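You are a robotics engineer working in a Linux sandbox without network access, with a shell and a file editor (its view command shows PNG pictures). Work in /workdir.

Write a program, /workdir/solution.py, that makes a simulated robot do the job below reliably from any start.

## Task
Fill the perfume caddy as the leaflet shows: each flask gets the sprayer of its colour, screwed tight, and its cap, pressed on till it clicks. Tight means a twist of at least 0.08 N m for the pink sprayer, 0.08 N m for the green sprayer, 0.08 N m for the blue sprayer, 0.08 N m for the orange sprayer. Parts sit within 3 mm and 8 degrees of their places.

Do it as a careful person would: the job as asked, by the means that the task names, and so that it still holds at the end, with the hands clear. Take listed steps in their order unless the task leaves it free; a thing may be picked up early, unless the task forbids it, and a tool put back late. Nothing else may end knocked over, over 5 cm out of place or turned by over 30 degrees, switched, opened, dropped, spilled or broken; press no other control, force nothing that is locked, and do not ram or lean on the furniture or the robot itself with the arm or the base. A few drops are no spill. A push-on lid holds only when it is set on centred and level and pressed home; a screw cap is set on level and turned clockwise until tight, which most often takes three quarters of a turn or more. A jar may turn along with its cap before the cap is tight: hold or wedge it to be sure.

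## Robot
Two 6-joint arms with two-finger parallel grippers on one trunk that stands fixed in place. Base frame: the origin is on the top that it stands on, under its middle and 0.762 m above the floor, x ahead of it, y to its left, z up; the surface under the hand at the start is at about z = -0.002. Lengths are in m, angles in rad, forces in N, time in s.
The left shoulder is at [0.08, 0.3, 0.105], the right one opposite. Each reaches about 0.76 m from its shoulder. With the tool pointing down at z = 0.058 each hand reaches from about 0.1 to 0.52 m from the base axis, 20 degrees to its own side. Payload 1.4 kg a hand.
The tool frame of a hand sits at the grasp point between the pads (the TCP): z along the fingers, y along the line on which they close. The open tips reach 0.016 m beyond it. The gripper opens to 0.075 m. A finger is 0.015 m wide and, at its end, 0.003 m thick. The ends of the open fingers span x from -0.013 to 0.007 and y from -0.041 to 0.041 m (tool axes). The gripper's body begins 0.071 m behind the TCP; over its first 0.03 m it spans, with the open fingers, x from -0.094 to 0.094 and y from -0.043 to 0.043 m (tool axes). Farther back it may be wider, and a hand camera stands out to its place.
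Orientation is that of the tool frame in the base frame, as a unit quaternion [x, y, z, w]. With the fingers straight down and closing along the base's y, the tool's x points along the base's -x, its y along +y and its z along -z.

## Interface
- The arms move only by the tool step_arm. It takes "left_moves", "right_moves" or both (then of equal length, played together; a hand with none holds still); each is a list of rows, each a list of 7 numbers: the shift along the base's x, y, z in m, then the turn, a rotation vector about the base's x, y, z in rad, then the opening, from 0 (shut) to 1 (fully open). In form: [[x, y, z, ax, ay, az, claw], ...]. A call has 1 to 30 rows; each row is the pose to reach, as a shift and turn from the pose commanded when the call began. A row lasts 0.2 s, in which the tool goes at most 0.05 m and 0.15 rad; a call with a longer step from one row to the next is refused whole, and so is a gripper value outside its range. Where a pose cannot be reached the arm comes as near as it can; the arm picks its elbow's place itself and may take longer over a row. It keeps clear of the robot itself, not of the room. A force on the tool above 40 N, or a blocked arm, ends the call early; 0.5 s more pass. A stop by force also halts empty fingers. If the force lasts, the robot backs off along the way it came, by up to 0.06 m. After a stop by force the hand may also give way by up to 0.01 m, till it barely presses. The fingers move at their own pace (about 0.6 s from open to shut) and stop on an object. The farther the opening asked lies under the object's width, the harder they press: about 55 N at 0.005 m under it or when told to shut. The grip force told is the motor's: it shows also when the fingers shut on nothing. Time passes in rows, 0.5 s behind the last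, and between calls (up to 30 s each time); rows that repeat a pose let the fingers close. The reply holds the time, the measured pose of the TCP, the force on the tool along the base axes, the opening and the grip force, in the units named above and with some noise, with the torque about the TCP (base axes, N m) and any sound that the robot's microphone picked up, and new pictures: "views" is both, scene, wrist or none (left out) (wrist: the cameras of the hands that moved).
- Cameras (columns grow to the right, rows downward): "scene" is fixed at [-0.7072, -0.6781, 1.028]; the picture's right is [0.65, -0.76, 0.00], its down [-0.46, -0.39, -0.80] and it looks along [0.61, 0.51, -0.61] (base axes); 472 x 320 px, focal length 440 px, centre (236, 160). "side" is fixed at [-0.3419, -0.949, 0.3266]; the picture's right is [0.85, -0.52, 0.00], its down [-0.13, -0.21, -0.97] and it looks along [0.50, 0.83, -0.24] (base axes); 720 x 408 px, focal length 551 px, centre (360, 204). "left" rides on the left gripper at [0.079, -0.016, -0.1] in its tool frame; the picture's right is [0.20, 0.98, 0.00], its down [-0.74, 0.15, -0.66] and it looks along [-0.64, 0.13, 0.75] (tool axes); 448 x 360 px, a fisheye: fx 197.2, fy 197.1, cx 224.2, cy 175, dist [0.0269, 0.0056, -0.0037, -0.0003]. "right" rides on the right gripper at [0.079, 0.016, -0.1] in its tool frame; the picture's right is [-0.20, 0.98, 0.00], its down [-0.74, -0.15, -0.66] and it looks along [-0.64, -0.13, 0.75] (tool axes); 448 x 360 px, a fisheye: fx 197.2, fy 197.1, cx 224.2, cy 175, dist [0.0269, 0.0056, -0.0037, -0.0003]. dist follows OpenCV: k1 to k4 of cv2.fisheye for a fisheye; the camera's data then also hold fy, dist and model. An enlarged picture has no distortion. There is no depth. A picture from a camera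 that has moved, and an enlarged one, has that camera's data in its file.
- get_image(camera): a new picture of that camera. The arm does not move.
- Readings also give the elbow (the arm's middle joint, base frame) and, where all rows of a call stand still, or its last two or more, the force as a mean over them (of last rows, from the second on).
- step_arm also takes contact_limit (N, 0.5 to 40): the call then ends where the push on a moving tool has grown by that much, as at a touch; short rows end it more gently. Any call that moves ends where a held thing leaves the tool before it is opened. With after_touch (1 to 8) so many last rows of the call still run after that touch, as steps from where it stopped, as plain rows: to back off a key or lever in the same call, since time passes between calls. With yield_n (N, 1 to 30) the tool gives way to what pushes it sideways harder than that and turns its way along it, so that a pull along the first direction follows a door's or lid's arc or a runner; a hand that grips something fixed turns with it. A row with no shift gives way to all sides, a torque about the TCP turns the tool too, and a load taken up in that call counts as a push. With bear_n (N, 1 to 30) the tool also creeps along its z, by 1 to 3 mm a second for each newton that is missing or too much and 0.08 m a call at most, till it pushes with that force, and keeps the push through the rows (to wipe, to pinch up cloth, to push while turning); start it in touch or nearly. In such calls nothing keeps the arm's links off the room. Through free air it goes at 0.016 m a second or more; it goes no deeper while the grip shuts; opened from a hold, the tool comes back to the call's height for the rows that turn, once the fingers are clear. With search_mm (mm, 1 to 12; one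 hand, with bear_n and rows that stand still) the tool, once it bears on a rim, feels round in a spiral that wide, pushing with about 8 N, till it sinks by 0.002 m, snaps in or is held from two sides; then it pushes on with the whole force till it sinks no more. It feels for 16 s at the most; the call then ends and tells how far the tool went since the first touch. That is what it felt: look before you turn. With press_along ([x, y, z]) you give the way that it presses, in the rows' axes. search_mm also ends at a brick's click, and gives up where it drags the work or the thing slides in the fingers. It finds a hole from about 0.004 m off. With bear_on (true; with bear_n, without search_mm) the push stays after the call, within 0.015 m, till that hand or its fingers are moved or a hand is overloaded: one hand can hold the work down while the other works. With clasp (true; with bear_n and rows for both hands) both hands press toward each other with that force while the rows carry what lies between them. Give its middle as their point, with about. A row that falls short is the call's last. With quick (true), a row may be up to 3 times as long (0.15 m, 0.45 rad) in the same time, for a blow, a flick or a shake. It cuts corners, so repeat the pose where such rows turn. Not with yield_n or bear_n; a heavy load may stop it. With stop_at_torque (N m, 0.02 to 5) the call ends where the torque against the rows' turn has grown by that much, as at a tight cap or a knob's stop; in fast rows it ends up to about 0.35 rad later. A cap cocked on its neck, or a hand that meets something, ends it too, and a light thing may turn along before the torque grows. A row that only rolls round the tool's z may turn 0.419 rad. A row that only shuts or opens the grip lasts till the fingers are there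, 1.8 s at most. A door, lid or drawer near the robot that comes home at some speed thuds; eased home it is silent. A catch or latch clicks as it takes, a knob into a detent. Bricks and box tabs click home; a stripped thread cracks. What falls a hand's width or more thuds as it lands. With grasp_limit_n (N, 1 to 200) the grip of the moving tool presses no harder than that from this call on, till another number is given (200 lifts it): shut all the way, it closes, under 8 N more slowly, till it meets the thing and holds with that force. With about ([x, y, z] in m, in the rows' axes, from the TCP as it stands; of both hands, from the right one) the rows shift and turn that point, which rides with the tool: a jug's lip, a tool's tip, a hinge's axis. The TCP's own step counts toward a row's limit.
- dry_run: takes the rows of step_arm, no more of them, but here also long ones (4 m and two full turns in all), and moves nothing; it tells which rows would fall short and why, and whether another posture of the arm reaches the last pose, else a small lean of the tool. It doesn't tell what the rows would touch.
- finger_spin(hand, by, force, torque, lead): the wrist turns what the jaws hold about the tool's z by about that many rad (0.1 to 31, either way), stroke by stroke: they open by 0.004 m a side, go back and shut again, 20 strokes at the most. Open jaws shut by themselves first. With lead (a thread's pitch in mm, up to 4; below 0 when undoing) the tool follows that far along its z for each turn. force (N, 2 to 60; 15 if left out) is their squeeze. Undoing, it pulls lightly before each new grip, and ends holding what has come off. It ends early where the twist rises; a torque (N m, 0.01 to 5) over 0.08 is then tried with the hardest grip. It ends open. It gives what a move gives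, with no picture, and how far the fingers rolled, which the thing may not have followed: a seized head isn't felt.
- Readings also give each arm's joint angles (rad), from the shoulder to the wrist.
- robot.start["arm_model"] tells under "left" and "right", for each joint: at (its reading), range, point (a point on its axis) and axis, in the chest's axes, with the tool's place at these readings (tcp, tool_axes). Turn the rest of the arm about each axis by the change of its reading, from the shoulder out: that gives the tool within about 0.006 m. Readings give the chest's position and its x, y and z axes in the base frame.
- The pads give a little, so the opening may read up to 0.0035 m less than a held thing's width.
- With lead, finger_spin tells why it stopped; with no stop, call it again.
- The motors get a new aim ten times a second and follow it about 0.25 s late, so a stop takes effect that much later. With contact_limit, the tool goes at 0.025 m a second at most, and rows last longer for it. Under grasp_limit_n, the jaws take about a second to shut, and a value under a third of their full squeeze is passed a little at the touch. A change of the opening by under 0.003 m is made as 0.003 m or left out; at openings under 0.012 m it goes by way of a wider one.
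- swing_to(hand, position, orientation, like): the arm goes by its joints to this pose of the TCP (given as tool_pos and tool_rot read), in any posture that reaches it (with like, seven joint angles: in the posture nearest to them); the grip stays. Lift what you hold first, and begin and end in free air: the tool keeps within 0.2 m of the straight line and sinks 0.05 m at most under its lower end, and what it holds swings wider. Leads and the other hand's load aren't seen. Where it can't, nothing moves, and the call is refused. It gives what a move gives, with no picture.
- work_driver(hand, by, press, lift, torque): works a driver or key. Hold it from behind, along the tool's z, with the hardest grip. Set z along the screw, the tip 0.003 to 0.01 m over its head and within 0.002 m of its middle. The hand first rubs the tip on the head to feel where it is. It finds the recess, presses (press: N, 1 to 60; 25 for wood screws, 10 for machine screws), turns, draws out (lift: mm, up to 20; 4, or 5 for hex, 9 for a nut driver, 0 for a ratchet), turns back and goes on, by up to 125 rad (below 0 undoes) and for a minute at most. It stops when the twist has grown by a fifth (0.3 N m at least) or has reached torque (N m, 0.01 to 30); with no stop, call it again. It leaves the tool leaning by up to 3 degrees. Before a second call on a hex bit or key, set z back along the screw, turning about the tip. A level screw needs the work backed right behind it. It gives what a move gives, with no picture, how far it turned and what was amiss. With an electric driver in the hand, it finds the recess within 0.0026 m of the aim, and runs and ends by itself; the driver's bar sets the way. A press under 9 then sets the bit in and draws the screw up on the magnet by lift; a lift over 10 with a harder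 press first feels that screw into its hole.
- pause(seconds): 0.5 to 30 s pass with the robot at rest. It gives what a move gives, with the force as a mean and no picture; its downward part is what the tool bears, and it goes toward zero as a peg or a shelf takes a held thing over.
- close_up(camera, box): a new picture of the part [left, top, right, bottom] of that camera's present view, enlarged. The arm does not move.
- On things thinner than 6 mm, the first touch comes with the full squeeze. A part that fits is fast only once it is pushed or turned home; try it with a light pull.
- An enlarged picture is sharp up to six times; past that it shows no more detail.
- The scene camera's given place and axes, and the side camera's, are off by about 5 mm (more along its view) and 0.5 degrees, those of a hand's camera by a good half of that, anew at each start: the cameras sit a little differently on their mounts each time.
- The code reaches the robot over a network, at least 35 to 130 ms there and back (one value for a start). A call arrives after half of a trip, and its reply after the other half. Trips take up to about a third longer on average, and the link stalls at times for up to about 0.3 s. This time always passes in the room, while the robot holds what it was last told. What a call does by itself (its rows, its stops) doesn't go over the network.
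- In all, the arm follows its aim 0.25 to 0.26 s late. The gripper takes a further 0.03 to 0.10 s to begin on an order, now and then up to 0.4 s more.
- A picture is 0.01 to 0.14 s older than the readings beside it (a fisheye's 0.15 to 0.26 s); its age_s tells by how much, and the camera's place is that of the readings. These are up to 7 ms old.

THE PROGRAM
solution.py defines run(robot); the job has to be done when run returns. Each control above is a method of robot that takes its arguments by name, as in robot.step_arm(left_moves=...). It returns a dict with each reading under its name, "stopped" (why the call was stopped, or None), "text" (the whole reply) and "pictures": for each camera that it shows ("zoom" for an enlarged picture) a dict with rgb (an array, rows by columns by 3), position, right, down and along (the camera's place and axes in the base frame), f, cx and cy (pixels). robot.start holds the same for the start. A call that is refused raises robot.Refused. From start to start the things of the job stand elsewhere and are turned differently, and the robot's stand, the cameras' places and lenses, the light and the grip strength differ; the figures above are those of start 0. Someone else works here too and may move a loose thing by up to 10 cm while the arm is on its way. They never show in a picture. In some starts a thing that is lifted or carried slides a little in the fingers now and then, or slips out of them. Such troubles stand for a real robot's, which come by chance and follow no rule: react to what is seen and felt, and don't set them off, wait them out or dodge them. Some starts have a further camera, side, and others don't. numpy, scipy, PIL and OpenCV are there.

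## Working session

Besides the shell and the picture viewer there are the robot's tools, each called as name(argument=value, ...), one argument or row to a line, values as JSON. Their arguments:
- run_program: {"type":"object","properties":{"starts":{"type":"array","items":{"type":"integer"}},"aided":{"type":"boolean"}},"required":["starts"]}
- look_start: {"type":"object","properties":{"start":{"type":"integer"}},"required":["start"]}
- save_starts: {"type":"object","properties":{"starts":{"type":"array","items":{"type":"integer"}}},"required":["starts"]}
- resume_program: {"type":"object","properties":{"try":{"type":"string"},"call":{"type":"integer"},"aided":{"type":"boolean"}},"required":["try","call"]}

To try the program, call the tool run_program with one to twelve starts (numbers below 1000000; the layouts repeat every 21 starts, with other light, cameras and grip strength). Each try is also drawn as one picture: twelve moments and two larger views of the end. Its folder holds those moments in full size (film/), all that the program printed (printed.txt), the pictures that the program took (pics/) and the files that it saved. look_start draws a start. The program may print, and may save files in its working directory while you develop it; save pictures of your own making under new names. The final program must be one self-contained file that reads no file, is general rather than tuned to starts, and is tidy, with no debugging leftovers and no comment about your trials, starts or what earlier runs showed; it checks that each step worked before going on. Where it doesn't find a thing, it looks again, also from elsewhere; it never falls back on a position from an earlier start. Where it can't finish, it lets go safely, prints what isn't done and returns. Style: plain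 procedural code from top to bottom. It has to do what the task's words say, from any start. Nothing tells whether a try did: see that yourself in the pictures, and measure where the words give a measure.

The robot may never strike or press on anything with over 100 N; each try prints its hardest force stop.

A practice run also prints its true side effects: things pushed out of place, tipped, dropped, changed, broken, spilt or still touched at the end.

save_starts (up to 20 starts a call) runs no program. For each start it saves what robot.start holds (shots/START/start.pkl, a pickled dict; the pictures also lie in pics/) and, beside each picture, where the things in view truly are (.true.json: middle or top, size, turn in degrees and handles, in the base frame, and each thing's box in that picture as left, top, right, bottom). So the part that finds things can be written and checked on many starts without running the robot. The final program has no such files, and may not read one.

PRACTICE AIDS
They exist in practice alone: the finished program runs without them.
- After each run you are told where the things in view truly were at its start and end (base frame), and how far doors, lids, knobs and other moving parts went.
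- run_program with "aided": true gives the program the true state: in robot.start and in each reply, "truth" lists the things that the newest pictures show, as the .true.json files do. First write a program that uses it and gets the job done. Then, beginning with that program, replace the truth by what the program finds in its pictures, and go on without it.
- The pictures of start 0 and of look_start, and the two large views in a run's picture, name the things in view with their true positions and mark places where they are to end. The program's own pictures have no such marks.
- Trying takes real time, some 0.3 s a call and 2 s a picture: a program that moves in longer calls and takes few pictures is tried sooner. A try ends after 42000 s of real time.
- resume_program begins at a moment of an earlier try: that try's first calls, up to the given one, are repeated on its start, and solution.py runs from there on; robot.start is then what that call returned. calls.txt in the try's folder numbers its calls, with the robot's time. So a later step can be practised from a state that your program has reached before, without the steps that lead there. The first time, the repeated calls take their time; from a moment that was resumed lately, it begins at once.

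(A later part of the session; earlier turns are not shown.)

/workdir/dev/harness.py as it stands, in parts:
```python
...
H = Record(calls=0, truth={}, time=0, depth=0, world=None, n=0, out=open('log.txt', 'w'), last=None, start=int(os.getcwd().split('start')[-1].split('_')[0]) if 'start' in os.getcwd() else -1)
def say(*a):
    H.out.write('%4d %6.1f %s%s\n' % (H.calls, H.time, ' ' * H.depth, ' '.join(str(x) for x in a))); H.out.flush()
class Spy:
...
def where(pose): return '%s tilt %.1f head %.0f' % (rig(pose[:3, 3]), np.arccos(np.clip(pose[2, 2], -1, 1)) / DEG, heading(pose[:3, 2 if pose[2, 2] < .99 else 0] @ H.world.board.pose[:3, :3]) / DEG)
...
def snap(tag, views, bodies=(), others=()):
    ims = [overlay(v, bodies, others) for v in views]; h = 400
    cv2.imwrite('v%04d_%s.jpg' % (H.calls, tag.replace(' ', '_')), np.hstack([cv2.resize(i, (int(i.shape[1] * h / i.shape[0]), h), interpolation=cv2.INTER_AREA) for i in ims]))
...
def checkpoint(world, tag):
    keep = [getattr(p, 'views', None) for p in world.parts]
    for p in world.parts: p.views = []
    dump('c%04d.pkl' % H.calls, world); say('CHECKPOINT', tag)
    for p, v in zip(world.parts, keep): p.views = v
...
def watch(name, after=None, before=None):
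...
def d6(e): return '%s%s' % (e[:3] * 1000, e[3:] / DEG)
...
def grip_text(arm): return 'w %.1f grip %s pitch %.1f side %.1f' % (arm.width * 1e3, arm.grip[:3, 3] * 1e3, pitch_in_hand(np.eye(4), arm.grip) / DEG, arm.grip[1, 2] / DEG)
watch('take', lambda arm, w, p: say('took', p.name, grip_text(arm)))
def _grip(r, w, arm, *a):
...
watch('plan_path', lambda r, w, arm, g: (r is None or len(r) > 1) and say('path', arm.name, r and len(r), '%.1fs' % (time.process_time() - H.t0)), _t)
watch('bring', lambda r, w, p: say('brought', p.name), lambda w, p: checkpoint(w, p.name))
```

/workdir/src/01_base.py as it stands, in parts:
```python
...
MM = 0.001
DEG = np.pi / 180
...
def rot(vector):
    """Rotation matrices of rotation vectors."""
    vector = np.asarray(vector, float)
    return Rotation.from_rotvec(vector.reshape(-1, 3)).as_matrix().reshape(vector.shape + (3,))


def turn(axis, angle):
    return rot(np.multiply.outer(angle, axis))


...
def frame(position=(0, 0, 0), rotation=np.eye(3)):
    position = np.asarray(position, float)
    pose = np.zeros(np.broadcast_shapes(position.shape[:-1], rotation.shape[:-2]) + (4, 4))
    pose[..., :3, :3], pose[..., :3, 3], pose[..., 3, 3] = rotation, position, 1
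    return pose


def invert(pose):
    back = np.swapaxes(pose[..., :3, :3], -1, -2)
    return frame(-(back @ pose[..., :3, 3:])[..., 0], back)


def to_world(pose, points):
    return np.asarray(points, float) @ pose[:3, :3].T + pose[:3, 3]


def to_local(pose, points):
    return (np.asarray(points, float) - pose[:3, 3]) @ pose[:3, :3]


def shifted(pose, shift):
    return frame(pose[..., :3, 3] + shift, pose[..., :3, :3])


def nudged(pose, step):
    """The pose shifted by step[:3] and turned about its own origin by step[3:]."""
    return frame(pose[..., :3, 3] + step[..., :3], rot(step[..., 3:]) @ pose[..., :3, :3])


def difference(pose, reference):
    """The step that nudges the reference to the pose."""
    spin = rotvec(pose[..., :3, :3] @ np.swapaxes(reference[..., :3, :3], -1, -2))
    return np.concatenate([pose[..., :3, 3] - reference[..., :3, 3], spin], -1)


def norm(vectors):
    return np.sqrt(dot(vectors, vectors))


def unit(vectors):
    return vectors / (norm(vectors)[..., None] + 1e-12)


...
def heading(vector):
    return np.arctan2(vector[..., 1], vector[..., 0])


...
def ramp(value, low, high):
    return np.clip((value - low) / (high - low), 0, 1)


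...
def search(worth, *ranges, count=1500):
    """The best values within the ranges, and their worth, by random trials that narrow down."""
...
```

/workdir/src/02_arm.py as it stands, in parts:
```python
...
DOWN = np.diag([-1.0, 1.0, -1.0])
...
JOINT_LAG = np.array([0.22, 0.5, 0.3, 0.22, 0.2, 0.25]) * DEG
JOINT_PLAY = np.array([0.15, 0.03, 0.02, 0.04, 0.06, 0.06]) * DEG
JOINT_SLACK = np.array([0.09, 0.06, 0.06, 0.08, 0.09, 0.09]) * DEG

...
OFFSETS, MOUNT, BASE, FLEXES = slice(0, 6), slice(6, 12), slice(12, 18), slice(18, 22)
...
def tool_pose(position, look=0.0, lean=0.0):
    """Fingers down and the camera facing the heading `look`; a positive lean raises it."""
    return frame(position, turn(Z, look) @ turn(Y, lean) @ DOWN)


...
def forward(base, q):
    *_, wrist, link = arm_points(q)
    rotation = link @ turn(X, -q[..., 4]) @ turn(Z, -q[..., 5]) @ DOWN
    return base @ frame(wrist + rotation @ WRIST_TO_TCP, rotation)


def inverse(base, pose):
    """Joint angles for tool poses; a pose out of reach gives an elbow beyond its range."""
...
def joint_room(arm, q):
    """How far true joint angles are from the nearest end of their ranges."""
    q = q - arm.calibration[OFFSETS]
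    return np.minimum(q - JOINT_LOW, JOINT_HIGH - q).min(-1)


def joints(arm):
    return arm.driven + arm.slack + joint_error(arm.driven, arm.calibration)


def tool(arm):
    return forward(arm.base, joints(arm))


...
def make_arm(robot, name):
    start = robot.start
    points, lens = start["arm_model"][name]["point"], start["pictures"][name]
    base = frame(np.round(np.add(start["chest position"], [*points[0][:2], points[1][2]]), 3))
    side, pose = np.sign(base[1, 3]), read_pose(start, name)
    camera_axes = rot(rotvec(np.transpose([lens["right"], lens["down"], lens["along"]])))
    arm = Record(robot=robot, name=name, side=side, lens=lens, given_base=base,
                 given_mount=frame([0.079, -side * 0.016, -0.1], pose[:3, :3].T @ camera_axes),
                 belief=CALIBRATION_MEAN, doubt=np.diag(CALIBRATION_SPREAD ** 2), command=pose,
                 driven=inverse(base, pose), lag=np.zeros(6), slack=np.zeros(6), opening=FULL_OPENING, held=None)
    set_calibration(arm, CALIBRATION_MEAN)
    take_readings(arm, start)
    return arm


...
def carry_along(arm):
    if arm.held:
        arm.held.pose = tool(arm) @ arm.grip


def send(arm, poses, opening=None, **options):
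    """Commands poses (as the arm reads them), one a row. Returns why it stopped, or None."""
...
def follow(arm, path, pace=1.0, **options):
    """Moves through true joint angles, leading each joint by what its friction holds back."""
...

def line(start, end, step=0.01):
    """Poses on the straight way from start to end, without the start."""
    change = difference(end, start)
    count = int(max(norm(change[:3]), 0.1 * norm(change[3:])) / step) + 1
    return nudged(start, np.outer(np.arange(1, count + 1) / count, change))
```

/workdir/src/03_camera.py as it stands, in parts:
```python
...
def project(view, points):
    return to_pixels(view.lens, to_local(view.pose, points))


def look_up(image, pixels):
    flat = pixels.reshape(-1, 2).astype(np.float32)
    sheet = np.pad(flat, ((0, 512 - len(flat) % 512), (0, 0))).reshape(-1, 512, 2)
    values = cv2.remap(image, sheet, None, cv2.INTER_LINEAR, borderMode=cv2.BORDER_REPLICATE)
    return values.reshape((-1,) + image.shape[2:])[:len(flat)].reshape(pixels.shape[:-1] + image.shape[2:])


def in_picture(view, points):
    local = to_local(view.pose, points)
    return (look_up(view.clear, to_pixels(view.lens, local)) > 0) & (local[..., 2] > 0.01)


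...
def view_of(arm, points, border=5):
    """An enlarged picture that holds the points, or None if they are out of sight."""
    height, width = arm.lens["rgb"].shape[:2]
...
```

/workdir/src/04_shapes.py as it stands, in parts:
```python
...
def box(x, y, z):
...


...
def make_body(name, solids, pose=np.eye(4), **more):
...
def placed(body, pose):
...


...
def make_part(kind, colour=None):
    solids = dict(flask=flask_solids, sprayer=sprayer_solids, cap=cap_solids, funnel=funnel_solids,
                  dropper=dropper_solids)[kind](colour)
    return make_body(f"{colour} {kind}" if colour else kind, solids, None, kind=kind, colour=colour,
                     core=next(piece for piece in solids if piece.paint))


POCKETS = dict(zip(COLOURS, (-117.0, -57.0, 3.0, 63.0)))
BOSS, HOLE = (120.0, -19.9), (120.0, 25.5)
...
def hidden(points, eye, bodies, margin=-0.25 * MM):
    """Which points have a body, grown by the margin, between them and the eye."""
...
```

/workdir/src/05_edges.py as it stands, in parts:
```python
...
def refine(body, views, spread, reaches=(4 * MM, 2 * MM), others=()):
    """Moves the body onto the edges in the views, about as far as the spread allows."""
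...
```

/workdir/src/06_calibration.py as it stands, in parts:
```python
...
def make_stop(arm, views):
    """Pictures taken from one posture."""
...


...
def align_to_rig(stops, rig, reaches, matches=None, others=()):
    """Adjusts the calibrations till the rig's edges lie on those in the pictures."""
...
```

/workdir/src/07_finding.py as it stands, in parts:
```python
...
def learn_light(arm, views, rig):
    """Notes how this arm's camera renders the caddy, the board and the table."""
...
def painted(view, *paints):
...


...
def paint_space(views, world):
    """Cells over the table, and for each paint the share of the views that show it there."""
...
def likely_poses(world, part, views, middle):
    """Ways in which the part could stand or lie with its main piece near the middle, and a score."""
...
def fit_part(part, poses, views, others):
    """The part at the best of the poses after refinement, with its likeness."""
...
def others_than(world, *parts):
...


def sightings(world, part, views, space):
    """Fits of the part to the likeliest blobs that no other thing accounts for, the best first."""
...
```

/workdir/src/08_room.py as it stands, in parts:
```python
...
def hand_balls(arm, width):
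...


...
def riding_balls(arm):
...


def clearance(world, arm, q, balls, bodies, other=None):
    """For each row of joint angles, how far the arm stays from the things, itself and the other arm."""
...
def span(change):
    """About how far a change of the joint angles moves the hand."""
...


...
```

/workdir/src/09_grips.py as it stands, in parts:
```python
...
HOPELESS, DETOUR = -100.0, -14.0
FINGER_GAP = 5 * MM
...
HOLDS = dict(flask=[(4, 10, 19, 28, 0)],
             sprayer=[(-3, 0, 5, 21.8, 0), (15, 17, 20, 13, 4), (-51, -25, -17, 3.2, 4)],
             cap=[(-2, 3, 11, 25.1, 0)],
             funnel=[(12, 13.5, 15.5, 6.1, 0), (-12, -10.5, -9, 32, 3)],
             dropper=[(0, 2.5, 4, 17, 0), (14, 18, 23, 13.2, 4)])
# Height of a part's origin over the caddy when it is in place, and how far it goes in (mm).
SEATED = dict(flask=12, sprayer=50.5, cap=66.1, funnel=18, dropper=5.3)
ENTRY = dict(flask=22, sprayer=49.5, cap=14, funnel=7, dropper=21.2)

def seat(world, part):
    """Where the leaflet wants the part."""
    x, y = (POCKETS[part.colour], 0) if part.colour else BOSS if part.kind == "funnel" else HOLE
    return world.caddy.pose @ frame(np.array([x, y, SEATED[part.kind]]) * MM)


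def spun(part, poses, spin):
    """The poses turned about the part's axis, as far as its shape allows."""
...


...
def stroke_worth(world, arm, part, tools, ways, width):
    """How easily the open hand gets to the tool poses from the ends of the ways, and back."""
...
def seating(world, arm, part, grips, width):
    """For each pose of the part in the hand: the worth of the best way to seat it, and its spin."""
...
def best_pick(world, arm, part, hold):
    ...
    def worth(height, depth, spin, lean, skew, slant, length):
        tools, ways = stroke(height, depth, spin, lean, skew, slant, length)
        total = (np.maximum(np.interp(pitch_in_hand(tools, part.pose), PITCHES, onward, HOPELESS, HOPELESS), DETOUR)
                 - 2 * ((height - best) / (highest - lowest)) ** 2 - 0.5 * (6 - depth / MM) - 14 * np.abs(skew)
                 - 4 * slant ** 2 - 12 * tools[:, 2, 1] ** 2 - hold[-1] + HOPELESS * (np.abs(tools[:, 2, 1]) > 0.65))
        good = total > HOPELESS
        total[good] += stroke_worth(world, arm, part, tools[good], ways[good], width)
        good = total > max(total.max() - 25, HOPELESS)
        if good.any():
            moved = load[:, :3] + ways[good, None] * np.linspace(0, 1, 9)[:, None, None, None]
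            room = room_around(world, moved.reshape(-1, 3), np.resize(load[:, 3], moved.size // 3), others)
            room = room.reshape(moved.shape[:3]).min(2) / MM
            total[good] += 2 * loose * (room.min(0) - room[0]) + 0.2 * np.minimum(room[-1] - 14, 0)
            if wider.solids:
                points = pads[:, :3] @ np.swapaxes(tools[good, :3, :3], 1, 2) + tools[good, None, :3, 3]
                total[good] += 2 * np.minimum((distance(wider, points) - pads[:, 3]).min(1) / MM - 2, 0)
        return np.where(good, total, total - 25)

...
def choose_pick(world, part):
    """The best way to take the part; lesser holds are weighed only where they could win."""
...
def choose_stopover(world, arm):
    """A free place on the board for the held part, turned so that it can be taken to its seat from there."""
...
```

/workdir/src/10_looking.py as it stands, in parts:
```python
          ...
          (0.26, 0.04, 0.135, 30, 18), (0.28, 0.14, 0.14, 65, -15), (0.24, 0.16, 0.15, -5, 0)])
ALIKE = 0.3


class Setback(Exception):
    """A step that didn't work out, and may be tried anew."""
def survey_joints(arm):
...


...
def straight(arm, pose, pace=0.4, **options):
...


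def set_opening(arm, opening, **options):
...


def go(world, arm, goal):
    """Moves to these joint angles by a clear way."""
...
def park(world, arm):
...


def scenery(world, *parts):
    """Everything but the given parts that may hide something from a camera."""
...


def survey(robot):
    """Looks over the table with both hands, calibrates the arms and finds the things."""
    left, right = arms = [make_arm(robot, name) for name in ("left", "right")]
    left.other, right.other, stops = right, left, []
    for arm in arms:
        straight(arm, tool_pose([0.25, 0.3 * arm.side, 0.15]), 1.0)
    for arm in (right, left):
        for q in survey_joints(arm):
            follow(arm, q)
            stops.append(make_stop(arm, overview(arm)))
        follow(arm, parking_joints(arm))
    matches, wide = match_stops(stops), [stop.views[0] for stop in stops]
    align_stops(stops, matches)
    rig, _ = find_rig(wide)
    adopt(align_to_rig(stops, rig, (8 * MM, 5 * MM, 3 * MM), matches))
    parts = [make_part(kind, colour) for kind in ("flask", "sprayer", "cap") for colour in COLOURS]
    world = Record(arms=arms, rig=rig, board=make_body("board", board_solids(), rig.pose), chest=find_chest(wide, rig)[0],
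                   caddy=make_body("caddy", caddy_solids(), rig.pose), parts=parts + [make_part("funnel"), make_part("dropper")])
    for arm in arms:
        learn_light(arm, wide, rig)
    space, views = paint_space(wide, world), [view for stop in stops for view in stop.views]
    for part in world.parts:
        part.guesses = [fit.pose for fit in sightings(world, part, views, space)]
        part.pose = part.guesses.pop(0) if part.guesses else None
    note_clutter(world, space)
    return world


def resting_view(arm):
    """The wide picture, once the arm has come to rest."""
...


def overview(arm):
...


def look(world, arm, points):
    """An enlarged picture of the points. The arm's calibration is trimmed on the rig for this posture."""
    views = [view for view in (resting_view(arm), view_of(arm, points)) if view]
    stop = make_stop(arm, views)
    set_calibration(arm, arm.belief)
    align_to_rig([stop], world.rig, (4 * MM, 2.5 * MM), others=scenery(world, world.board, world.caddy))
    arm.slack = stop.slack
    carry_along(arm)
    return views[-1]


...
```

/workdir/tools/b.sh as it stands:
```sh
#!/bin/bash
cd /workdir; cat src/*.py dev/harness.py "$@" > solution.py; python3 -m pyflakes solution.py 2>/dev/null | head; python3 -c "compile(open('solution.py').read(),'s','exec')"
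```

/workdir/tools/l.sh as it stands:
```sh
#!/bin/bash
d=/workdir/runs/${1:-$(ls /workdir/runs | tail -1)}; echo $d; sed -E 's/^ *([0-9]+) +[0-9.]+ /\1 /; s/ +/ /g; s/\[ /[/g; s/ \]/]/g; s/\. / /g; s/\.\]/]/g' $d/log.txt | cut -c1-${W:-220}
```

```bash
cd /workdir && tools/l.sh
```

```text
/workdir/runs/015_start6
511 straight r [-117.5 0.2 96.3] miss [-0.3 -0.2 0.1][-0.4 0.2 0.2] F [-4.9 -5.2 -3.7] w 31.8
511 CHECKPOINT pink cap
511 path right 2 0.2s
518 look left trim [0.2 0.4 -0.3][-0 0 0.1] 0.75/325
518 path left 2 0.1s
523 look left trim [-0.4 0.4 -0.1][0.1 0.1 -0] 0.71/83
523 inspect pink cap True 0.68 [-391.7 -21.4 -14.2] tilt 0.2 head 136 mid [-391.7 -21.4 -14] TRUE@523 [-391.3 -18.7 -14.5] tilt 0 yaw 36.0
523 pick left worth -1 w25 h3 d6 lean -15 skew -0 slant 0 pitch -15
528 look left trim [-0.1 -0.1 0.2][0 0 0] 0.72/148
529 straight l [-390.6 -22.9 -1] miss [0.1 0.7 0.2][-0 0 0.3] F [1 -0.6 3.9] w 35.2
530 home_in [0.2 0.7 -0.1][-0 0.1 0.3]
533 straight l [-390.8 -22.5 67.2] miss [-0.2 0 -1.5][-0.2 0.3 0.3] F [-0.5 -0.7 -2.6] w 23.5
533 took pink cap w 23.5 grip [1.9 0 12] pitch -14.8 side -0.0
533 path left 2 0.1s
539 look left trim [-0.2 0 0.2][-0 -0 -0] 0.71/487
539 check_grip w 23.5 grip [1.5 0.5 11.7] pitch -15.0 side 0.2 like 0.57 mid [-117.7 0.6 92.2] TRUE@539 [-118 1.6 92.5] tilt 0 yaw -76.0
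540 straight l [-118.4 -0.9 94.8] miss [0.6 0.9 -0.7][0.3 0.3 0.1] F [1.8 -1.8 1.4] w 23.5
543 home_in [1 0.5 -1.8][0.1 0.2 -0.1]
544 straight l [-118.4 -0.9 89.8] miss [0.9 0.7 -1.9][0.2 0.3 -0.1] F [-0.2 0.5 0.4] w 23.5
545 h 12 [-119.1 0.1 87.9] look -77 lag6 -0.0 F [-0.2 0.5 0.4] M [1 2 0] w 23.5 g 20 TRUE@545 [-118 1.6 76.5] tilt 0 yaw -76.0 -93.0
546 straight l [-118.4 -0.9 85.8] miss [1.2 0.4 -0.9][0.1 0.2 -0.1] F [2.2 -2.7 0.9] w 23.5
547 h 8 [-118.8 0.3 85] look -77 lag6 -0.1 F [2.2 -2.7 0.9] M [7 3 0] w 23.5 g 20 TRUE@547 [-118 1.6 73.5] tilt 0 yaw -76.0 -93.0
548 straight l [-118.4 -0.9 81.8] miss [1.2 0.4 -0.7][0.2 0.3 -0] F [1.9 -3.1 1.9] w 23.5
549 h 4 [-118.8 0.3 81.1] look -77 lag6 0.1 F [1.9 -3.1 1.9] M [3 2 -1] w 23.5 g 21 TRUE@549 [-118 1.6 69.5] tilt 0 yaw -76.0 -93.0
550 straight l [-118.4 -0.9 77.8] miss [1.2 0.4 0.8][0.2 0.3 -0] F [3.2 -3.6 4.7] w 23.5
551 h 0 [-118.8 0.4 78.7] look -77 lag6 0.1 F [3.2 -3.6 4.7] M [7 6 3] w 23.5 g 21 TRUE@551 [-117 1.6 67.5] tilt 0 yaw -76.0 -91.0
552 straight l [-118.4 -0.9 73.8] miss [1.4 0.2 4.3][0 0.2 -0] F [4 -5.9 6.6] w 23.5
553 h -4 [-118.6 0.5 78.1] look -77 lag6 0.0 F [4 -5.9 6.6] M [12 5 0] w 23.5 g 20 TRUE@553 [-117 1.6 67.5] tilt 0 yaw -76.0 -91.0
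554 straight l [-118.4 -0.9 69.8] miss [1.6 -0 8.2][-0.4 -0.1 -0] F [3.5 -5.1 7.8] w 23.5
555 h -8 [-118.4 0.7 78] look -77 lag6 0.0 F [3.5 -5.1 7.8] M [20 2 -1] w 23.5 g 20 TRUE@555 [-117 2.6 67.5] tilt 1 yaw -76.0 -91.0
556 straight l [-118.4 -0.9 63.8] miss [1.4 0 13.8][-0.9 -0.5 -0] F [2.6 -3.5 8.5] w 23.5
557 h -14 [-118.4 0.6 77.6] look -77 lag6 -0.1 F [2.6 -3.5 8.5] M [22 5 0] w 23.5 g 21 TRUE@557 [-117 1.6 67.5] tilt 1 yaw -76.0 -91.0
558 straight l [-118.4 -0.9 57.8] miss [1.1 0.2 18.7][-1.7 -1 -0.1] F [-0.5 0.9 8.7] w 23.5
559 h -20 [-118.6 0.2 76.5] look -77 lag6 -0.0 F [-0.5 0.9 8.7] M [22 5 -2] w 23.5 g 21 TRUE@559 [-117 1.6 67.5] tilt 2 yaw -76.0 -91.0
560 straight l [-118.4 -0.9 49.8] miss [1.1 0.1 26.2][-2.1 -1.3 -0.1] F [-0.9 0.9 11.2] w 23.5
561 h -28 [-118.5 0.2 76] look -77 lag6 -0.2 F [-0.9 0.9 11.2] M [24 12 4] w 23.5 g 21 TRUE@561 [-117 2.6 66.5] tilt 3 yaw -76.0 -91.0
562 !! step_arm None heard: snap
562 straight l [-118.4 -0.9 41.8] miss [0.4 -0.6 32.1][-2.7 -1.2 0.1] F [-0.3 2 14.7] w 23.5
563 h -36 [-117.8 -0.5 73.9] look -77 lag6 0.0 F [-0.3 2 14.7] M [25 20 -2] w 23.5 g 20 TRUE@563 [-116 1.6 66.5] tilt 1 yaw -76.0 -91.0
564 straight l [-118.4 -0.9 33.8] miss [0.7 -0.9 39.6][-3.3 -1.8 0.4] F [-0.8 0.9 17.8] w 23.5
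565 h -44 [-117.5 -0.2 73.4] look -77 lag6 0.3 F [-0.8 0.9 17.8] M [28 27 -1] w 23.5 g 21 TRUE@565 [-116 1.6 66.5] tilt 0 yaw -76.0 -90.0
565 CHECKPOINT pressed
566 straight l [-117.5 -0.2 73.4] miss [-0.2 0.5 3.3][-0.3 0.1 0.2] F [2.3 -4.1 1.3] w 23.5
568 straight l [-117.6 -0.3 101.1] miss [0.5 0.8 -1.3][-0.2 0.1 0.2] F [-0.6 0.6 -1.6] w 35.5
568 brought pink cap
569 [-118.4 0.2 99.8] look -76 lag6 -0.2 F [-0.6 0.6 -1.6] M [1 -8 -1] w 35.5 g 0 TRUE@569 [-117 1.6 66.5] tilt 0 yaw -76.0 -90.0
570 [227.9 -116.4 126] look -29 lag6 0.2 F [3.7 -0.4 2.6] M [-3 -1 2] w 31.8 g 0 TRUE@570 [-117 1.6 66.5] tilt 0 yaw -76.0 -90.0
570 path left 2 0.1s
577 look right trim [-0.8 0.1 -0.5][0 0.1 0] 0.63/529
577 path right 2 0.1s
582 look right trim [-0.5 0.8 -0.3][0.1 -0.1 0.1] 0.69/731
582 inspect pink cap True 0.59 [-116.7 0.7 66.1] tilt 0.3 head 19 mid [-116.7 0.7 66.3] TRUE@582 [-117 1.6 66.5] tilt 0 yaw -76.0
582 CHECKPOINT end
```

```bash
cd /workdir
python3 - <<'E'
p='src/10_looking.py'; s=open(p).read()
i=s.index('def look(world')
s=s[:i]+'''def take_bearings(world, arm, views):
    """Trims the arm's calibration on the rig for this posture, and notes parts that have gone."""
    stop = make_stop(arm, views)
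    align_to_rig([stop], world.rig, (4 * MM, 2.5 * MM), others=scenery(world, world.board, world.caddy))
    arm.slack = stop.slack
    carry_along(arm)
    eye = stop.pose[:3, 3]
    for part in world.parts:
        if part.pose is not None and norm(part.pose[:3, 3] - eye) < 0.35:
            points = to_world(part.pose, (part.core.corners + part.core.middle) / 2)
            if in_picture(views[0], points).all() and not hidden(points, eye, scenery(world, part), 2 * MM).any():
                bare = look_up(painted(views[0], "ground"), project(views[0], points)).mean() > 0.8
                part.missed = part.missed + 1 if bare else 0
    return views


def look(world, arm, points):
    """An enlarged picture of the points."""
    return take_bearings(world, arm, [view for view in (resting_view(arm), view_of(arm, points)) if view])[-1]


def viewpoint(world, arm, points, blocking, unlike=(), steep=0.65, nearest=0.16):
    """Joint angles from which the arm's camera sees the points, along none of the `unlike` lines."""
    middle, here, balls, others = points.mean(0), joints(arm), riding_balls(arm), others_than(world, arm.held)

    def aimed(facing, lean, skew, apart, up, aside):
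        target = arm.mount[:3, 3] + unit(np.stack([up, aside, 1 + 0 * up], -1)) * apart[..., None]
        return frame(middle, turn(Z, facing) @ turn(X, skew) @ turn(Y, lean) @ DOWN) @ frame(-target)

    def worth(*values):
        poses = aimed(*values)
        q, eyes = inverse(arm.base, poses), (poses @ arm.mount)[:, :3, 3]
        lowest = (poses @ frame([(0, 0, 0.016), (-0.095, 0, -0.048)])[:, None])[..., 2, 3].min(0) - world.board.pose[2, 3]
        total = (HOPELESS - 20 * values[3] - 3 * span(q - here) - 6 * np.abs(unit(eyes - middle)[:, 2] - steep)
                 - 10 * ramp(lowest, 0.052, 0.02))
        for sight in unlike:
            total -= 12 * np.maximum(np.abs(unit(eyes - middle) @ unit(sight)) - 0.5, 0)
        good = joint_room(arm, q) > 0.08
        total[good] += np.minimum(clearance(world, arm, q[good], balls, others, arm.other) / MM - 17, 0) - HOPELESS
        total[good] -= 14 * np.mean([hidden(eyes[good], point, blocking, 2 * MM) for point in points], 0)
        return total

    values, _ = search(worth, (-3.1, 3.1), (-1.1, 0.7), (-0.6, 0.6), (nearest, 0.34), (-0.45, -0.05), (-0.3, 0.3))
    q = inverse(arm.base, aimed(*values))
    if clearance(world, arm, q[None], balls, others, arm.other)[0] < 8 * MM:
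        raise Setback(f"no place for the {arm.name} arm to look from")
    return q


def spine(part):
    """A few points along the part's axis."""
    return to_world(part.pose, np.outer(np.linspace(part.corners[:, 2].min(), part.corners[:, 2].max(), 7)[1:-1], Z))


def surroundings(part, margin):
    return (to_world(part.pose, part.corners)[::3, None] + box(*[(-margin, margin)] * 3)).reshape(-1, 3)


def nearest_arm(world, point):
    return min(world.arms, key=lambda arm: norm(arm.base[:3, 3] - point))


def find_mouth(cap, views, others):
    """Turns a cap end over end if the views speak for its bore being at the other end."""
    poses, evidence = [cap.pose, cap.pose @ frame(0.4 * MM * Z, turn(Y, np.pi))], []
    for pose in poses:
        bore = make_body("bore", cap.solids[1:], pose)
        facing = [view for view in views if unit(pose[:3, 3] - view.pose[:3, 3]) @ pose[:3, 2] > 0.4]
        support = refine(bore, facing, np.repeat([0.4 * MM, 0.03], 3), (2 * MM,), others)
        evidence.append(support - 0.3 if support else 0)
    cap.pose = poses[np.argmax(evidence)]
    return evidence


def inspect(world, part):
    """Looks from two sides or more at where the part is thought to be, and tells whether it is there."""
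    arm, others, part.views = nearest_arm(world, part.pose[:3, 3]), others_than(world, part), []
    park(world, arm.other)

    def look_from_elsewhere(unlike):
        go(world, arm, viewpoint(world, arm, spine(part), others, unlike))
        part.views.append(look(world, arm, surroundings(part, 14 * MM)))

    look_from_elsewhere([])
    for _ in range(2):
        look_from_elsewhere([view.pose[:3, 3] - part.pose[:3, 3] for view in part.views])
        _, poses = likely_poses(world, part, part.views, to_world(part.pose, part.core.middle))
        fit = fit_part(part, [part.pose] + poses, part.views, others)
        moved, part.pose, part.likeness, part.missed = norm(spine(fit) - spine(part)).max(), fit.pose, fit.likeness, 0
        if fit.likeness < ALIKE - 0.1 or fit.likeness > ALIKE + 0.1 and moved < 8 * MM:
            break
    if part.kind == "cap" and part.likeness > ALIKE:
        if abs(part.pose[2, 2]) < 0.7:
            look_from_elsewhere([Z, np.cross(Z, part.pose[:3, 2])])
            refine(part, part.views, np.repeat([2 * MM, 0.1], 3), others=others)
        find_mouth(part, part.views, others)
    return part.likeness > ALIKE


def try_guesses(world, part, guesses):
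    """Inspects the guessed poses in turn till the part is found."""
    for part.pose in guesses:
        try:
            if inspect(world, part):
                return True
        except Setback as setback:
            print(setback)
    part.pose = None
    return False


def guesses_from(world, part, stops):
    space = paint_space([views[0] for views in stops], world)
    return [fit.pose for fit in sightings(world, part, sum(stops, []), space) if fit.likeness > ALIKE - 0.08]


def locate(world, part):
    """Finds the part: where it was thought to be, else around there, else anywhere on the table."""
    stops, guesses, part.guesses = [], part.guesses, []
    if part.pose is not None:
        around = part.pose[:3, 3] * (1, 1, 0) + box((-0.06, 0, 0.06), (-0.06, 0, 0.06), (world.board.pose[2, 3] - 0.015,))
        if try_guesses(world, part, [part.pose] + guesses):
            return
        arm = nearest_arm(world, around[4])
        for _ in range(4):
            sights = [views[0].pose[:3, 3] - around[4] for views in stops]
            go(world, arm, viewpoint(world, arm, around, others_than(world), sights, 0.8, 0.27))
            stops.append(take_bearings(world, arm, [resting_view(arm), view_of(arm, 2 * around - around[4])]))
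        if try_guesses(world, part, guesses_from(world, part, stops)[:2]):
            return
    for arm in world.arms:
        park(world, arm.other)
        places = survey_joints(arm)
        for q in places[clearance(world, arm, places, riding_balls(arm), others_than(world), arm.other) > 0.012]:
            go(world, arm, q)
            stops.append(take_bearings(world, arm, overview(arm)))
    if not try_guesses(world, part, guesses_from(world, part, stops)):
        raise Setback(f"the {part.name} is nowhere to be seen")
'''
s=s.replace('''        learn_light(arm, wide, rig)
''','''        learn_light(arm, wide, rig)
        arm.doubt[BASE, BASE] += np.diag(BOARD_CREEP ** 2)
''').replace("ALIKE = 0.3\n","ALIKE = 0.33\nBOARD_CREEP = np.array([MM, MM, 0, 0, 0, 0.1 * DEG])\n")
s=s.replace("for fit in sightings(world, part, views, space)]","for fit in sightings(world, part, views, space) if fit.likeness > ALIKE - 0.08]")
open(p,'w').write(s)
p='src/04_shapes.py'; s=open(p).read()
s=s.replace("if piece.paint))\n\n\nPOCKETS","if piece.paint), missed=0, seated=False, fast=False)\n\n\nPOCKETS")
open(p,'w').write(s)
p='src/09_grips.py'; s=open(p).read()
s=s.replace('''def seat(world, part):
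    """Where the leaflet wants the part."""
    x, y = (POCKETS[part.colour], 0) if part.colour else BOSS if part.kind == "funnel" else HOLE
''','''def bearer(world, part):
    """What the part goes into or onto."""
    kind = dict(sprayer="flask", cap="sprayer").get(part.kind)
    return next((each for each in world.parts if (each.kind, each.colour) == (kind, part.colour)), world.caddy)


def seat(world, part):
    """Where the leaflet wants the part."""
    x, y = (POCKETS[part.colour], 0) if part.colour else BOSS if part.kind == "funnel" else HOLE
    if getattr(bearer(world, part), "seated", False):
        x, y, _ = to_local(world.caddy.pose, bearer(world, part).pose[:3, 3])
''').replace("cap=66.1","cap=67.2").replace("- hold[-1] + HOPELESS","+ 30 * (length - 0.075) - hold[-1] + HOPELESS")
open(p,'w').write(s)
p='src/02_arm.py'; s=open(p).read()
s=s.replace("JOINT_SLACK =","JOINT_STIFFNESS = np.array([80, 80, 80, 10, 10, 10])\nJOINT_SLACK =")
s=s.replace('''def line(start''','''def pressing(arm, q, force, point):
    """The joint angles to aim for at q, so that a point of the hand presses down with a force in N."""
    spot = to_local(forward(arm.base, q), point)
    rises = ((forward(arm.base, q + 1e-6 * np.eye(6)) @ frame(spot))[:, 2, 3] - point[2]) / 1e-6
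    return q - force * rises / JOINT_STIFFNESS


def line(start''')
open(p,'w').write(s)
E
cat > src/11_handling.py <<'E'


# ---------------------------------------------------------------- handling the parts

SQUEEZE, SCREWING_SQUEEZE, HARDEST_PRESS = 25, 32, 34
THREAD_PITCH, SCREWED_DOWN, TIGHT_TWIST = 2.4 * MM, 6 * MM, 0.16


def home_in(arm, goal, tolerance=0.8 * MM):
    """Takes out what the joints' friction has left of the way to the goal."""
    for _ in range(3):
        miss = difference(goal, tool(arm))
        if norm(miss[:3] * (1, 1, 0.5)) > tolerance:
            send(arm, [nudged(arm.command, 0.7 * np.clip(miss, -3 * MM, 3 * MM))])


def centred(grip):
    """A pose in the hand as the closing pads leave it: with its axis midway between them."""
    axis = grip[:3, 2]
    return frame(grip[:3, 3] * (1, 0, 1), rot(np.cross(axis, unit(axis * (1, 0, 1)))) @ grip[:3, :3])


def holds_on(arm):
    return max(arm.hold_width - 4.5 * MM, 0.8 * MM) < arm.width < arm.hold_width + 2.5 * MM


def take(world, part):
    """Grips the part and lifts it. Returns the arm that holds it."""
    pick = choose_pick(world, part)
    if pick.worth < -60:
        raise Setback(f"no way to take the {part.name}")
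    arm, grip = pick.arm, invert(pick.tool) @ part.pose
    park(world, arm.other)
    set_opening(arm, pick.width + 2 * FINGER_GAP)
    go(world, arm, inverse(arm.base, shifted(pick.tool, pick.way)))
    part.views = [look(world, arm, surroundings(part, 5 * MM))]
    support = refine(part, part.views, np.array([1, 1, 0.3, 3, 3, 8]) * MM, (3 * MM, 2 * MM), scenery(world, part))
    if 0 < support < 0.2:
        raise Setback(f"the {part.name} is no longer where it was")
    goal = part.pose @ invert(grip)
    arm.way_out, arm.hold_width = shifted(goal, pick.way), pick.width
    if straight(arm, shifted(goal, pick.way * 0.3), 0.3) or straight(arm, shifted(goal, MM * Z), 0.2):
        raise Setback(f"the hand met something on its way to the {part.name}")
    if norm(difference(tool(arm), goal)[:3]) > 6 * MM:
        raise Setback(f"the hand didn't get to the {part.name}")
    home_in(arm, goal)
    send(arm, [arm.command] * 3, 0, grasp_limit_n=SQUEEZE)
    if not holds_on(arm):
        raise Setback(f"the fingers didn't close on the {part.name} as planned")
    part.upright, part.seated = part.pose[2, 2] > 0.8 and part.kind != "sprayer", False
    arm.held, arm.grip = part, centred(invert(tool(arm)) @ part.pose)
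    if withdraw(arm) or not holds_on(arm):
        raise Setback(f"the {part.name} didn't come up with the hand")
    return arm


def withdraw(arm):
    """Leaves a tight place by the way that the hand came."""
    way_out, arm.way_out = arm.way_out, None
    return way_out is not None and straight(arm, way_out, 0.3)


def let_go(arm):
    set_opening(arm, max(arm.hold_width, arm.width) + 2 * FINGER_GAP)
    arm.held = None
    withdraw(arm)


def check_grip(world, arm, around, witness=False):
    """Measures how the held part sits in the hand, with the other hand's camera too if need be."""
    part = arm.held
    points = np.vstack([surroundings(part, 8 * MM), around])
    part.views = [look(world, arm, points)]
    if witness:
        watched = to_world(part.pose, np.outer(part.corners[:, 2].min() + np.array([-0.02, 0, 0.015, 0.03]), Z))
        sight = part.views[0].pose[:3, 3] - watched[1]
        go(world, arm.other, viewpoint(world, arm.other, watched, scenery(world, part, bearer(world, part)), [sight], 0.35))
        part.views.append(look(world, arm.other, points))
    refine(part, part.views, np.array([1.5, 1.5, 1.5, 50, 50, 50]) * MM, (5 * MM, 3 * MM, 2 * MM), scenery(world, part))
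    arm.grip = invert(tool(arm)) @ part.pose


def put_down(world, arm):
    """Lays the held part where it is easier to take."""
    park(world, arm.other)
    target = choose_stopover(world, arm).pose
    go(world, arm, inverse(arm.base, shifted(target @ invert(arm.grip), 0.04 * Z)))
    check_grip(world, arm, [target[:3, 3]])
    arm.way_out = tool(arm)
    straight(arm, shifted(target @ invert(arm.grip), 0.01 * Z), 0.3)
    straight(arm, target @ invert(arm.grip), 0.15)
    let_go(arm)


def lower(arm, goal, heights):
    """Lowers the hand through the heights over the goal, feeling around where it is held up."""
    drift, angles = np.zeros(3), np.arange(0, 19, 0.8)
    circles = turn(Z, angles)[:, 0] * np.interp(angles, (0, 12, 16, 18.4), (1, 2.8, 2.8, 0))[:, None] * MM
    for height in heights:
        allowed = max(height + 3 * MM, 2 * MM)
        stopped = straight(arm, shifted(goal, height * Z - drift), 0.15)
        if not stopped and difference(tool(arm), goal)[2] > allowed:
            stopped = follow(arm, inverse(arm.base, shifted(goal, circles + (height - 2 * MM) * Z)), 0.06)
        miss = difference(tool(arm), goal)[:3]
        if stopped or miss[2] > allowed:
            return False
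        drift = np.clip(drift + 0.3 * miss * (1, 1, 0), -MM, MM)
    return True


def set_in(world, arm):
    """Brings the held part to its seat and lets go of it there, unless it sits badly in the hand."""
    part, base, entry = arm.held, bearer(world, arm.held), ENTRY[arm.held.kind] * MM
    for attempt in range(4):
        (worth,), (spin,) = seating(world, arm, part, arm.grip[None], arm.hold_width)
        if worth < DETOUR - 4:
            break
        park(world, arm.other)
        target = spun(part, seat(world, part), spin)
        go(world, arm, inverse(arm.base, shifted(target, (entry + 12 * MM) * Z) @ invert(arm.grip)))
        check_grip(world, arm, surroundings(placed(part, target), 6 * MM), part.kind == "sprayer" or attempt > 0)
        if part.pose[2, 2] < np.cos(5 * DEG):
            continue
        refine(base, part.views, np.array([0.5, 0.5, 0.01, 0.01, 0.01, 2]) * MM, (2.5 * MM,), scenery(world, base))
        spin = heading(to_local(frame(rotation=seat(world, part)[:3, :3]), part.pose[:3, 0]))
        goal = spun(part, seat(world, part), spin) @ invert(arm.grip)
        arm.way_out = shifted(goal, (entry + 12 * MM) * Z)
        straight(arm, shifted(goal, (entry + 5 * MM) * Z), 0.15)
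        home_in(arm, shifted(goal, (entry + 4 * MM) * Z))
        if lower(arm, goal, [*np.arange(entry - 6 * MM, 3 * MM, -9 * MM), -2 * MM]):
            arm.way_out = shifted(goal, 0.03 * Z)
            let_go(arm)
            return True
        if withdraw(arm) or not holds_on(arm):
            raise Setback(f"the {part.name} left the hand over its seat")
    return False


def in_place(world, part):
    miss = to_local(seat(world, part), part.pose[:3, 3])
    low, high = (-8 * MM, 5 * MM) if part.kind == "sprayer" else (-3 * MM, 2 * MM)
    return norm(miss[:2]) < 2.4 * MM and low < miss[2] < high and part.pose[2, 2] > np.cos(6 * DEG)


def bring(world, part):
    """Takes the part to its seat, by way of the board where it has to be gripped anew."""
    for _ in range(5):
        locate(world, part)
        part.seated = in_place(world, part)
        if part.seated:
            return
        for other in world.parts:
            if other.missed > 1 and other.pose is not None:
                locate(world, other)
        arm = take(world, part)
        if not set_in(world, arm):
            put_down(world, arm)
    raise Setback(f"the {part.name} didn't get into its place")


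def twist(arm):
    """The torque in N m with which the wrist turns clockwise, beyond its own friction."""
    return (inverse(arm.given_base, arm.command) - arm.q - 2 * JOINT_LAG)[5] * JOINT_STIFFNESS[5]


def screw(world, sprayer):
    """Turns the sprayer clockwise by its collar, stroke by stroke, till it is tight."""
    arm, others = nearest_arm(world, sprayer.pose[:3, 3]), others_than(world, sprayer)
    arm.hold_width, facings = HOLDS["sprayer"][0][3] * MM, np.arange(170, -170, -5) * DEG
    top, lowest = sprayer.pose[:3, 3] + 12 * MM * Z, seat(world, sprayer)[2, 3] - SCREWED_DOWN + 12 * MM
    q = inverse(arm.base, tool_pose(top, facings))
    free = (clearance(world, arm, q, hand_balls(arm, 0.031), others) > 4 * MM) & (joint_room(arm, q) > 0.12)
    stretches = ndimage.label(free)[0]
    facings = facings[free & (stretches == np.bincount(stretches, free).argmax())]
    if len(facings) < 12:
        raise Setback(f"no room to turn the {sprayer.name}")
    park(world, arm.other)
    set_opening(arm, arm.hold_width + 2 * FINGER_GAP)
    go(world, arm, inverse(arm.base, tool_pose(top + 0.035 * Z, facings[0])))
    sprayer.views = [look(world, arm, surroundings(sprayer, 5 * MM))]
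    refine(sprayer, sprayer.views, np.array([1, 1, 0.3, 5, 5, 1]) * MM, (3 * MM, 2 * MM), scenery(world, sprayer))
    top, turned, tight = np.r_[sprayer.pose[:2, 3], top[2]], 0.0, False
    while not tight and turned < 24:
        straight(arm, tool_pose(top, facings[0]), 0.3)
        arm.way_out = shifted(tool(arm), 0.035 * Z)
        send(arm, [arm.command] * 2, 0, grasp_limit_n=SCREWING_SQUEEZE)
        follow(arm, inverse(arm.base, tool_pose(top - 3 * MM * Z, facings[:-6])), 1.2, stop_at_torque=TIGHT_TWIST)
        for facing in np.maximum(heading(-tool(arm)[:3, 0]) - np.arange(1, 5) * 8 * DEG, facings[-1] - 0.04):
            if not tight:
                follow(arm, inverse(arm.base, tool_pose(top - 2 * MM * Z, facing)))
                tight = twist(arm) > TIGHT_TWIST and arm.torque[2] > TIGHT_TWIST
        facing = heading(-tool(arm)[:3, 0])
        turned += facings[0] - facing
        top[2] = max(top[2] - THREAD_PITCH * (facings[0] - facing) / (2 * np.pi), lowest)
        set_opening(arm, arm.hold_width + 2 * FINGER_GAP)
        arm.way_out = shifted(tool(arm), 0.035 * Z)
        if not tight:
            follow(arm, inverse(arm.base, tool_pose(top, facings[facings > facing][::-1])), 1.2)
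    withdraw(arm)
    locate(world, sprayer)
    if not tight or to_local(seat(world, sprayer), sprayer.pose[:3, 3])[2] > 1.2 * MM - SCREWED_DOWN:
        raise Setback(f"the {sprayer.name} isn't screwed down tight")
    sprayer.fast = True


def press(world, cap):
    """Presses on the cap with shut fingertips, harder and harder, till it clicks."""
    arm, top = nearest_arm(world, cap.pose[:3, 3]), to_world(cap.pose, 14 * MM * Z)
    tools = tool_pose(top, np.arange(-180, 180, 10) * DEG) @ frame(np.array([-2, 0, -16]) * MM)
    worth = stroke_worth(world, arm, cap, tools, 0.02 * Z, 0) - 3 * span(inverse(arm.base, tools) - joints(arm))
    goal = tools[worth.argmax()]
    park(world, arm.other)
    set_opening(arm, 3 * MM)
    go(world, arm, inverse(arm.base, shifted(goal, 0.02 * Z)))
    look(world, arm, surroundings(cap, 0.02))
    arm.way_out = tool(arm)
    straight(arm, shifted(goal, 4 * MM * Z), 0.2)
    home_in(arm, shifted(goal, 3 * MM * Z))
    for force in np.linspace(6, HARDEST_PRESS, 8):
        stopped = follow(arm, pressing(arm, inverse(arm.base, goal), force, top), 0.2)
        if stopped or "snap" in arm.text or "click" in arm.text:
            break
    cap.fast = "snap" in arm.text or "click" in arm.text
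    follow(arm, inverse(arm.base, goal), 0.5)
    withdraw(arm)
    if not cap.fast:
        raise Setback(f"the {cap.name} didn't click")


def recover(world):
    """Gets both hands empty and out of tight places after a setback."""
    for arm in world.arms:
        if arm.held and holds_on(arm):
            withdraw(arm)
            put_down(world, arm)
        elif arm.opening < MM:
            let_go(arm)
        withdraw(arm)


def finished(part):
    return part.seated and (part.fast or part.kind not in ("sprayer", "cap"))


def work_on(world, part):
    for _ in range(5):
        try:
            recover(world)
            bring(world, part)
            if part.kind == "sprayer":
                screw(world, part)
            if part.kind == "cap":
                press(world, part)
            return
        except Setback as setback:
            print(f"Trying again: {setback}.")


def fill_caddy(world):
    for part in world.parts:
        base = bearer(world, part)
        if not finished(part) and (base is world.caddy or finished(base)):
            work_on(world, part)
    recover(world)
    for arm in world.arms:
        park(world, arm)


def run(robot):
    world = survey(robot)
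    fill_caddy(world)
    left = [part.name for part in world.parts if not finished(part)]
    print("Not done: " + ", ".join(left) if left else "The caddy is filled.")
E
sed -i 's/opening=FULL_OPENING, held=None)/opening=FULL_OPENING, held=None,\n                 way_out=None)/' src/02_arm.py
python3 - <<'E'
p='/workdir/dev/harness.py'; s=open(p).read()
s=s.replace("watch('bring', lambda r, w, p: say('brought', p.name), lambda w, p: checkpoint(w, p.name))\n","")
s=s.replace("watch('take', lambda arm, w, p: say('took', p.name, grip_text(arm)))","""def _take(arm, w, p): say('took', p.name, grip_text(arm))
watch('take', _take)
def _refine(r, b, views, spread, *a, **k):
    if sys._getframe(2).f_code.co_name in ('take', 'screw', 'set_in'):
        say('refine', sys._getframe(2).f_code.co_name, b.name, '%.2f' % r, d6(difference(b.pose, H.before)))
        if sys._getframe(2).f_code.co_name == 'take': snap('hover ' + b.name, views, [b], scenery(H.world, b))
watch('refine', _refine, lambda b, *a, **k: setattr(H, 'before', b.pose))
watch('find_mouth', lambda r, *a: say('mouth', np.array(r) * 100))
watch('twist', lambda r, arm: r > .07 and say('twist %.2f %.2f' % (r, arm.torque[2]), 'facing %.0f' % (heading(-tool(arm)[:3, 0]) / DEG)))
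watch('pressing', None, lambda arm, q, f, p: say('press', f, 'F', arm.force, d6(difference(tool(arm), forward(arm.base, q)))))
watch('lower', lambda r, arm, goal, h: say('lower', r, d6(difference(tool(arm), goal))))
watch('choose_stopover', lambda r, *a: say('stopover %.0f' % r.worth, where(r.pose)))
for _n in ('screw', 'press', 'bring', 'recover', 'locate', 'set_in', 'put_down'): watch(_n)
watch('work_on', lambda r, w, p: say('DONE' if finished(p) else 'FAILED', p.name), lambda w, p: checkpoint(w, p.name))""")
s+='''
_print = print
def print(*a): say('PRINT', *a)
def verdict():
    w = H.world; c = H.truth.get('perfume caddy'); n = open('log.txt').read()
    _print('setbacks', n.count('Trying again'), 'unfinished', [p.name for p in w.parts if not finished(p)])
_run = run
def run(robot):
    try: _run(Spy(robot))
    except Exception as e: say(traceback.format_exc()); _print('CRASH', repr(e))
    checkpoint(H.world, 'end'); verdict()
'''
open(p,'w').write(s)
E
tools/b.sh
```

```text
(no output)
```

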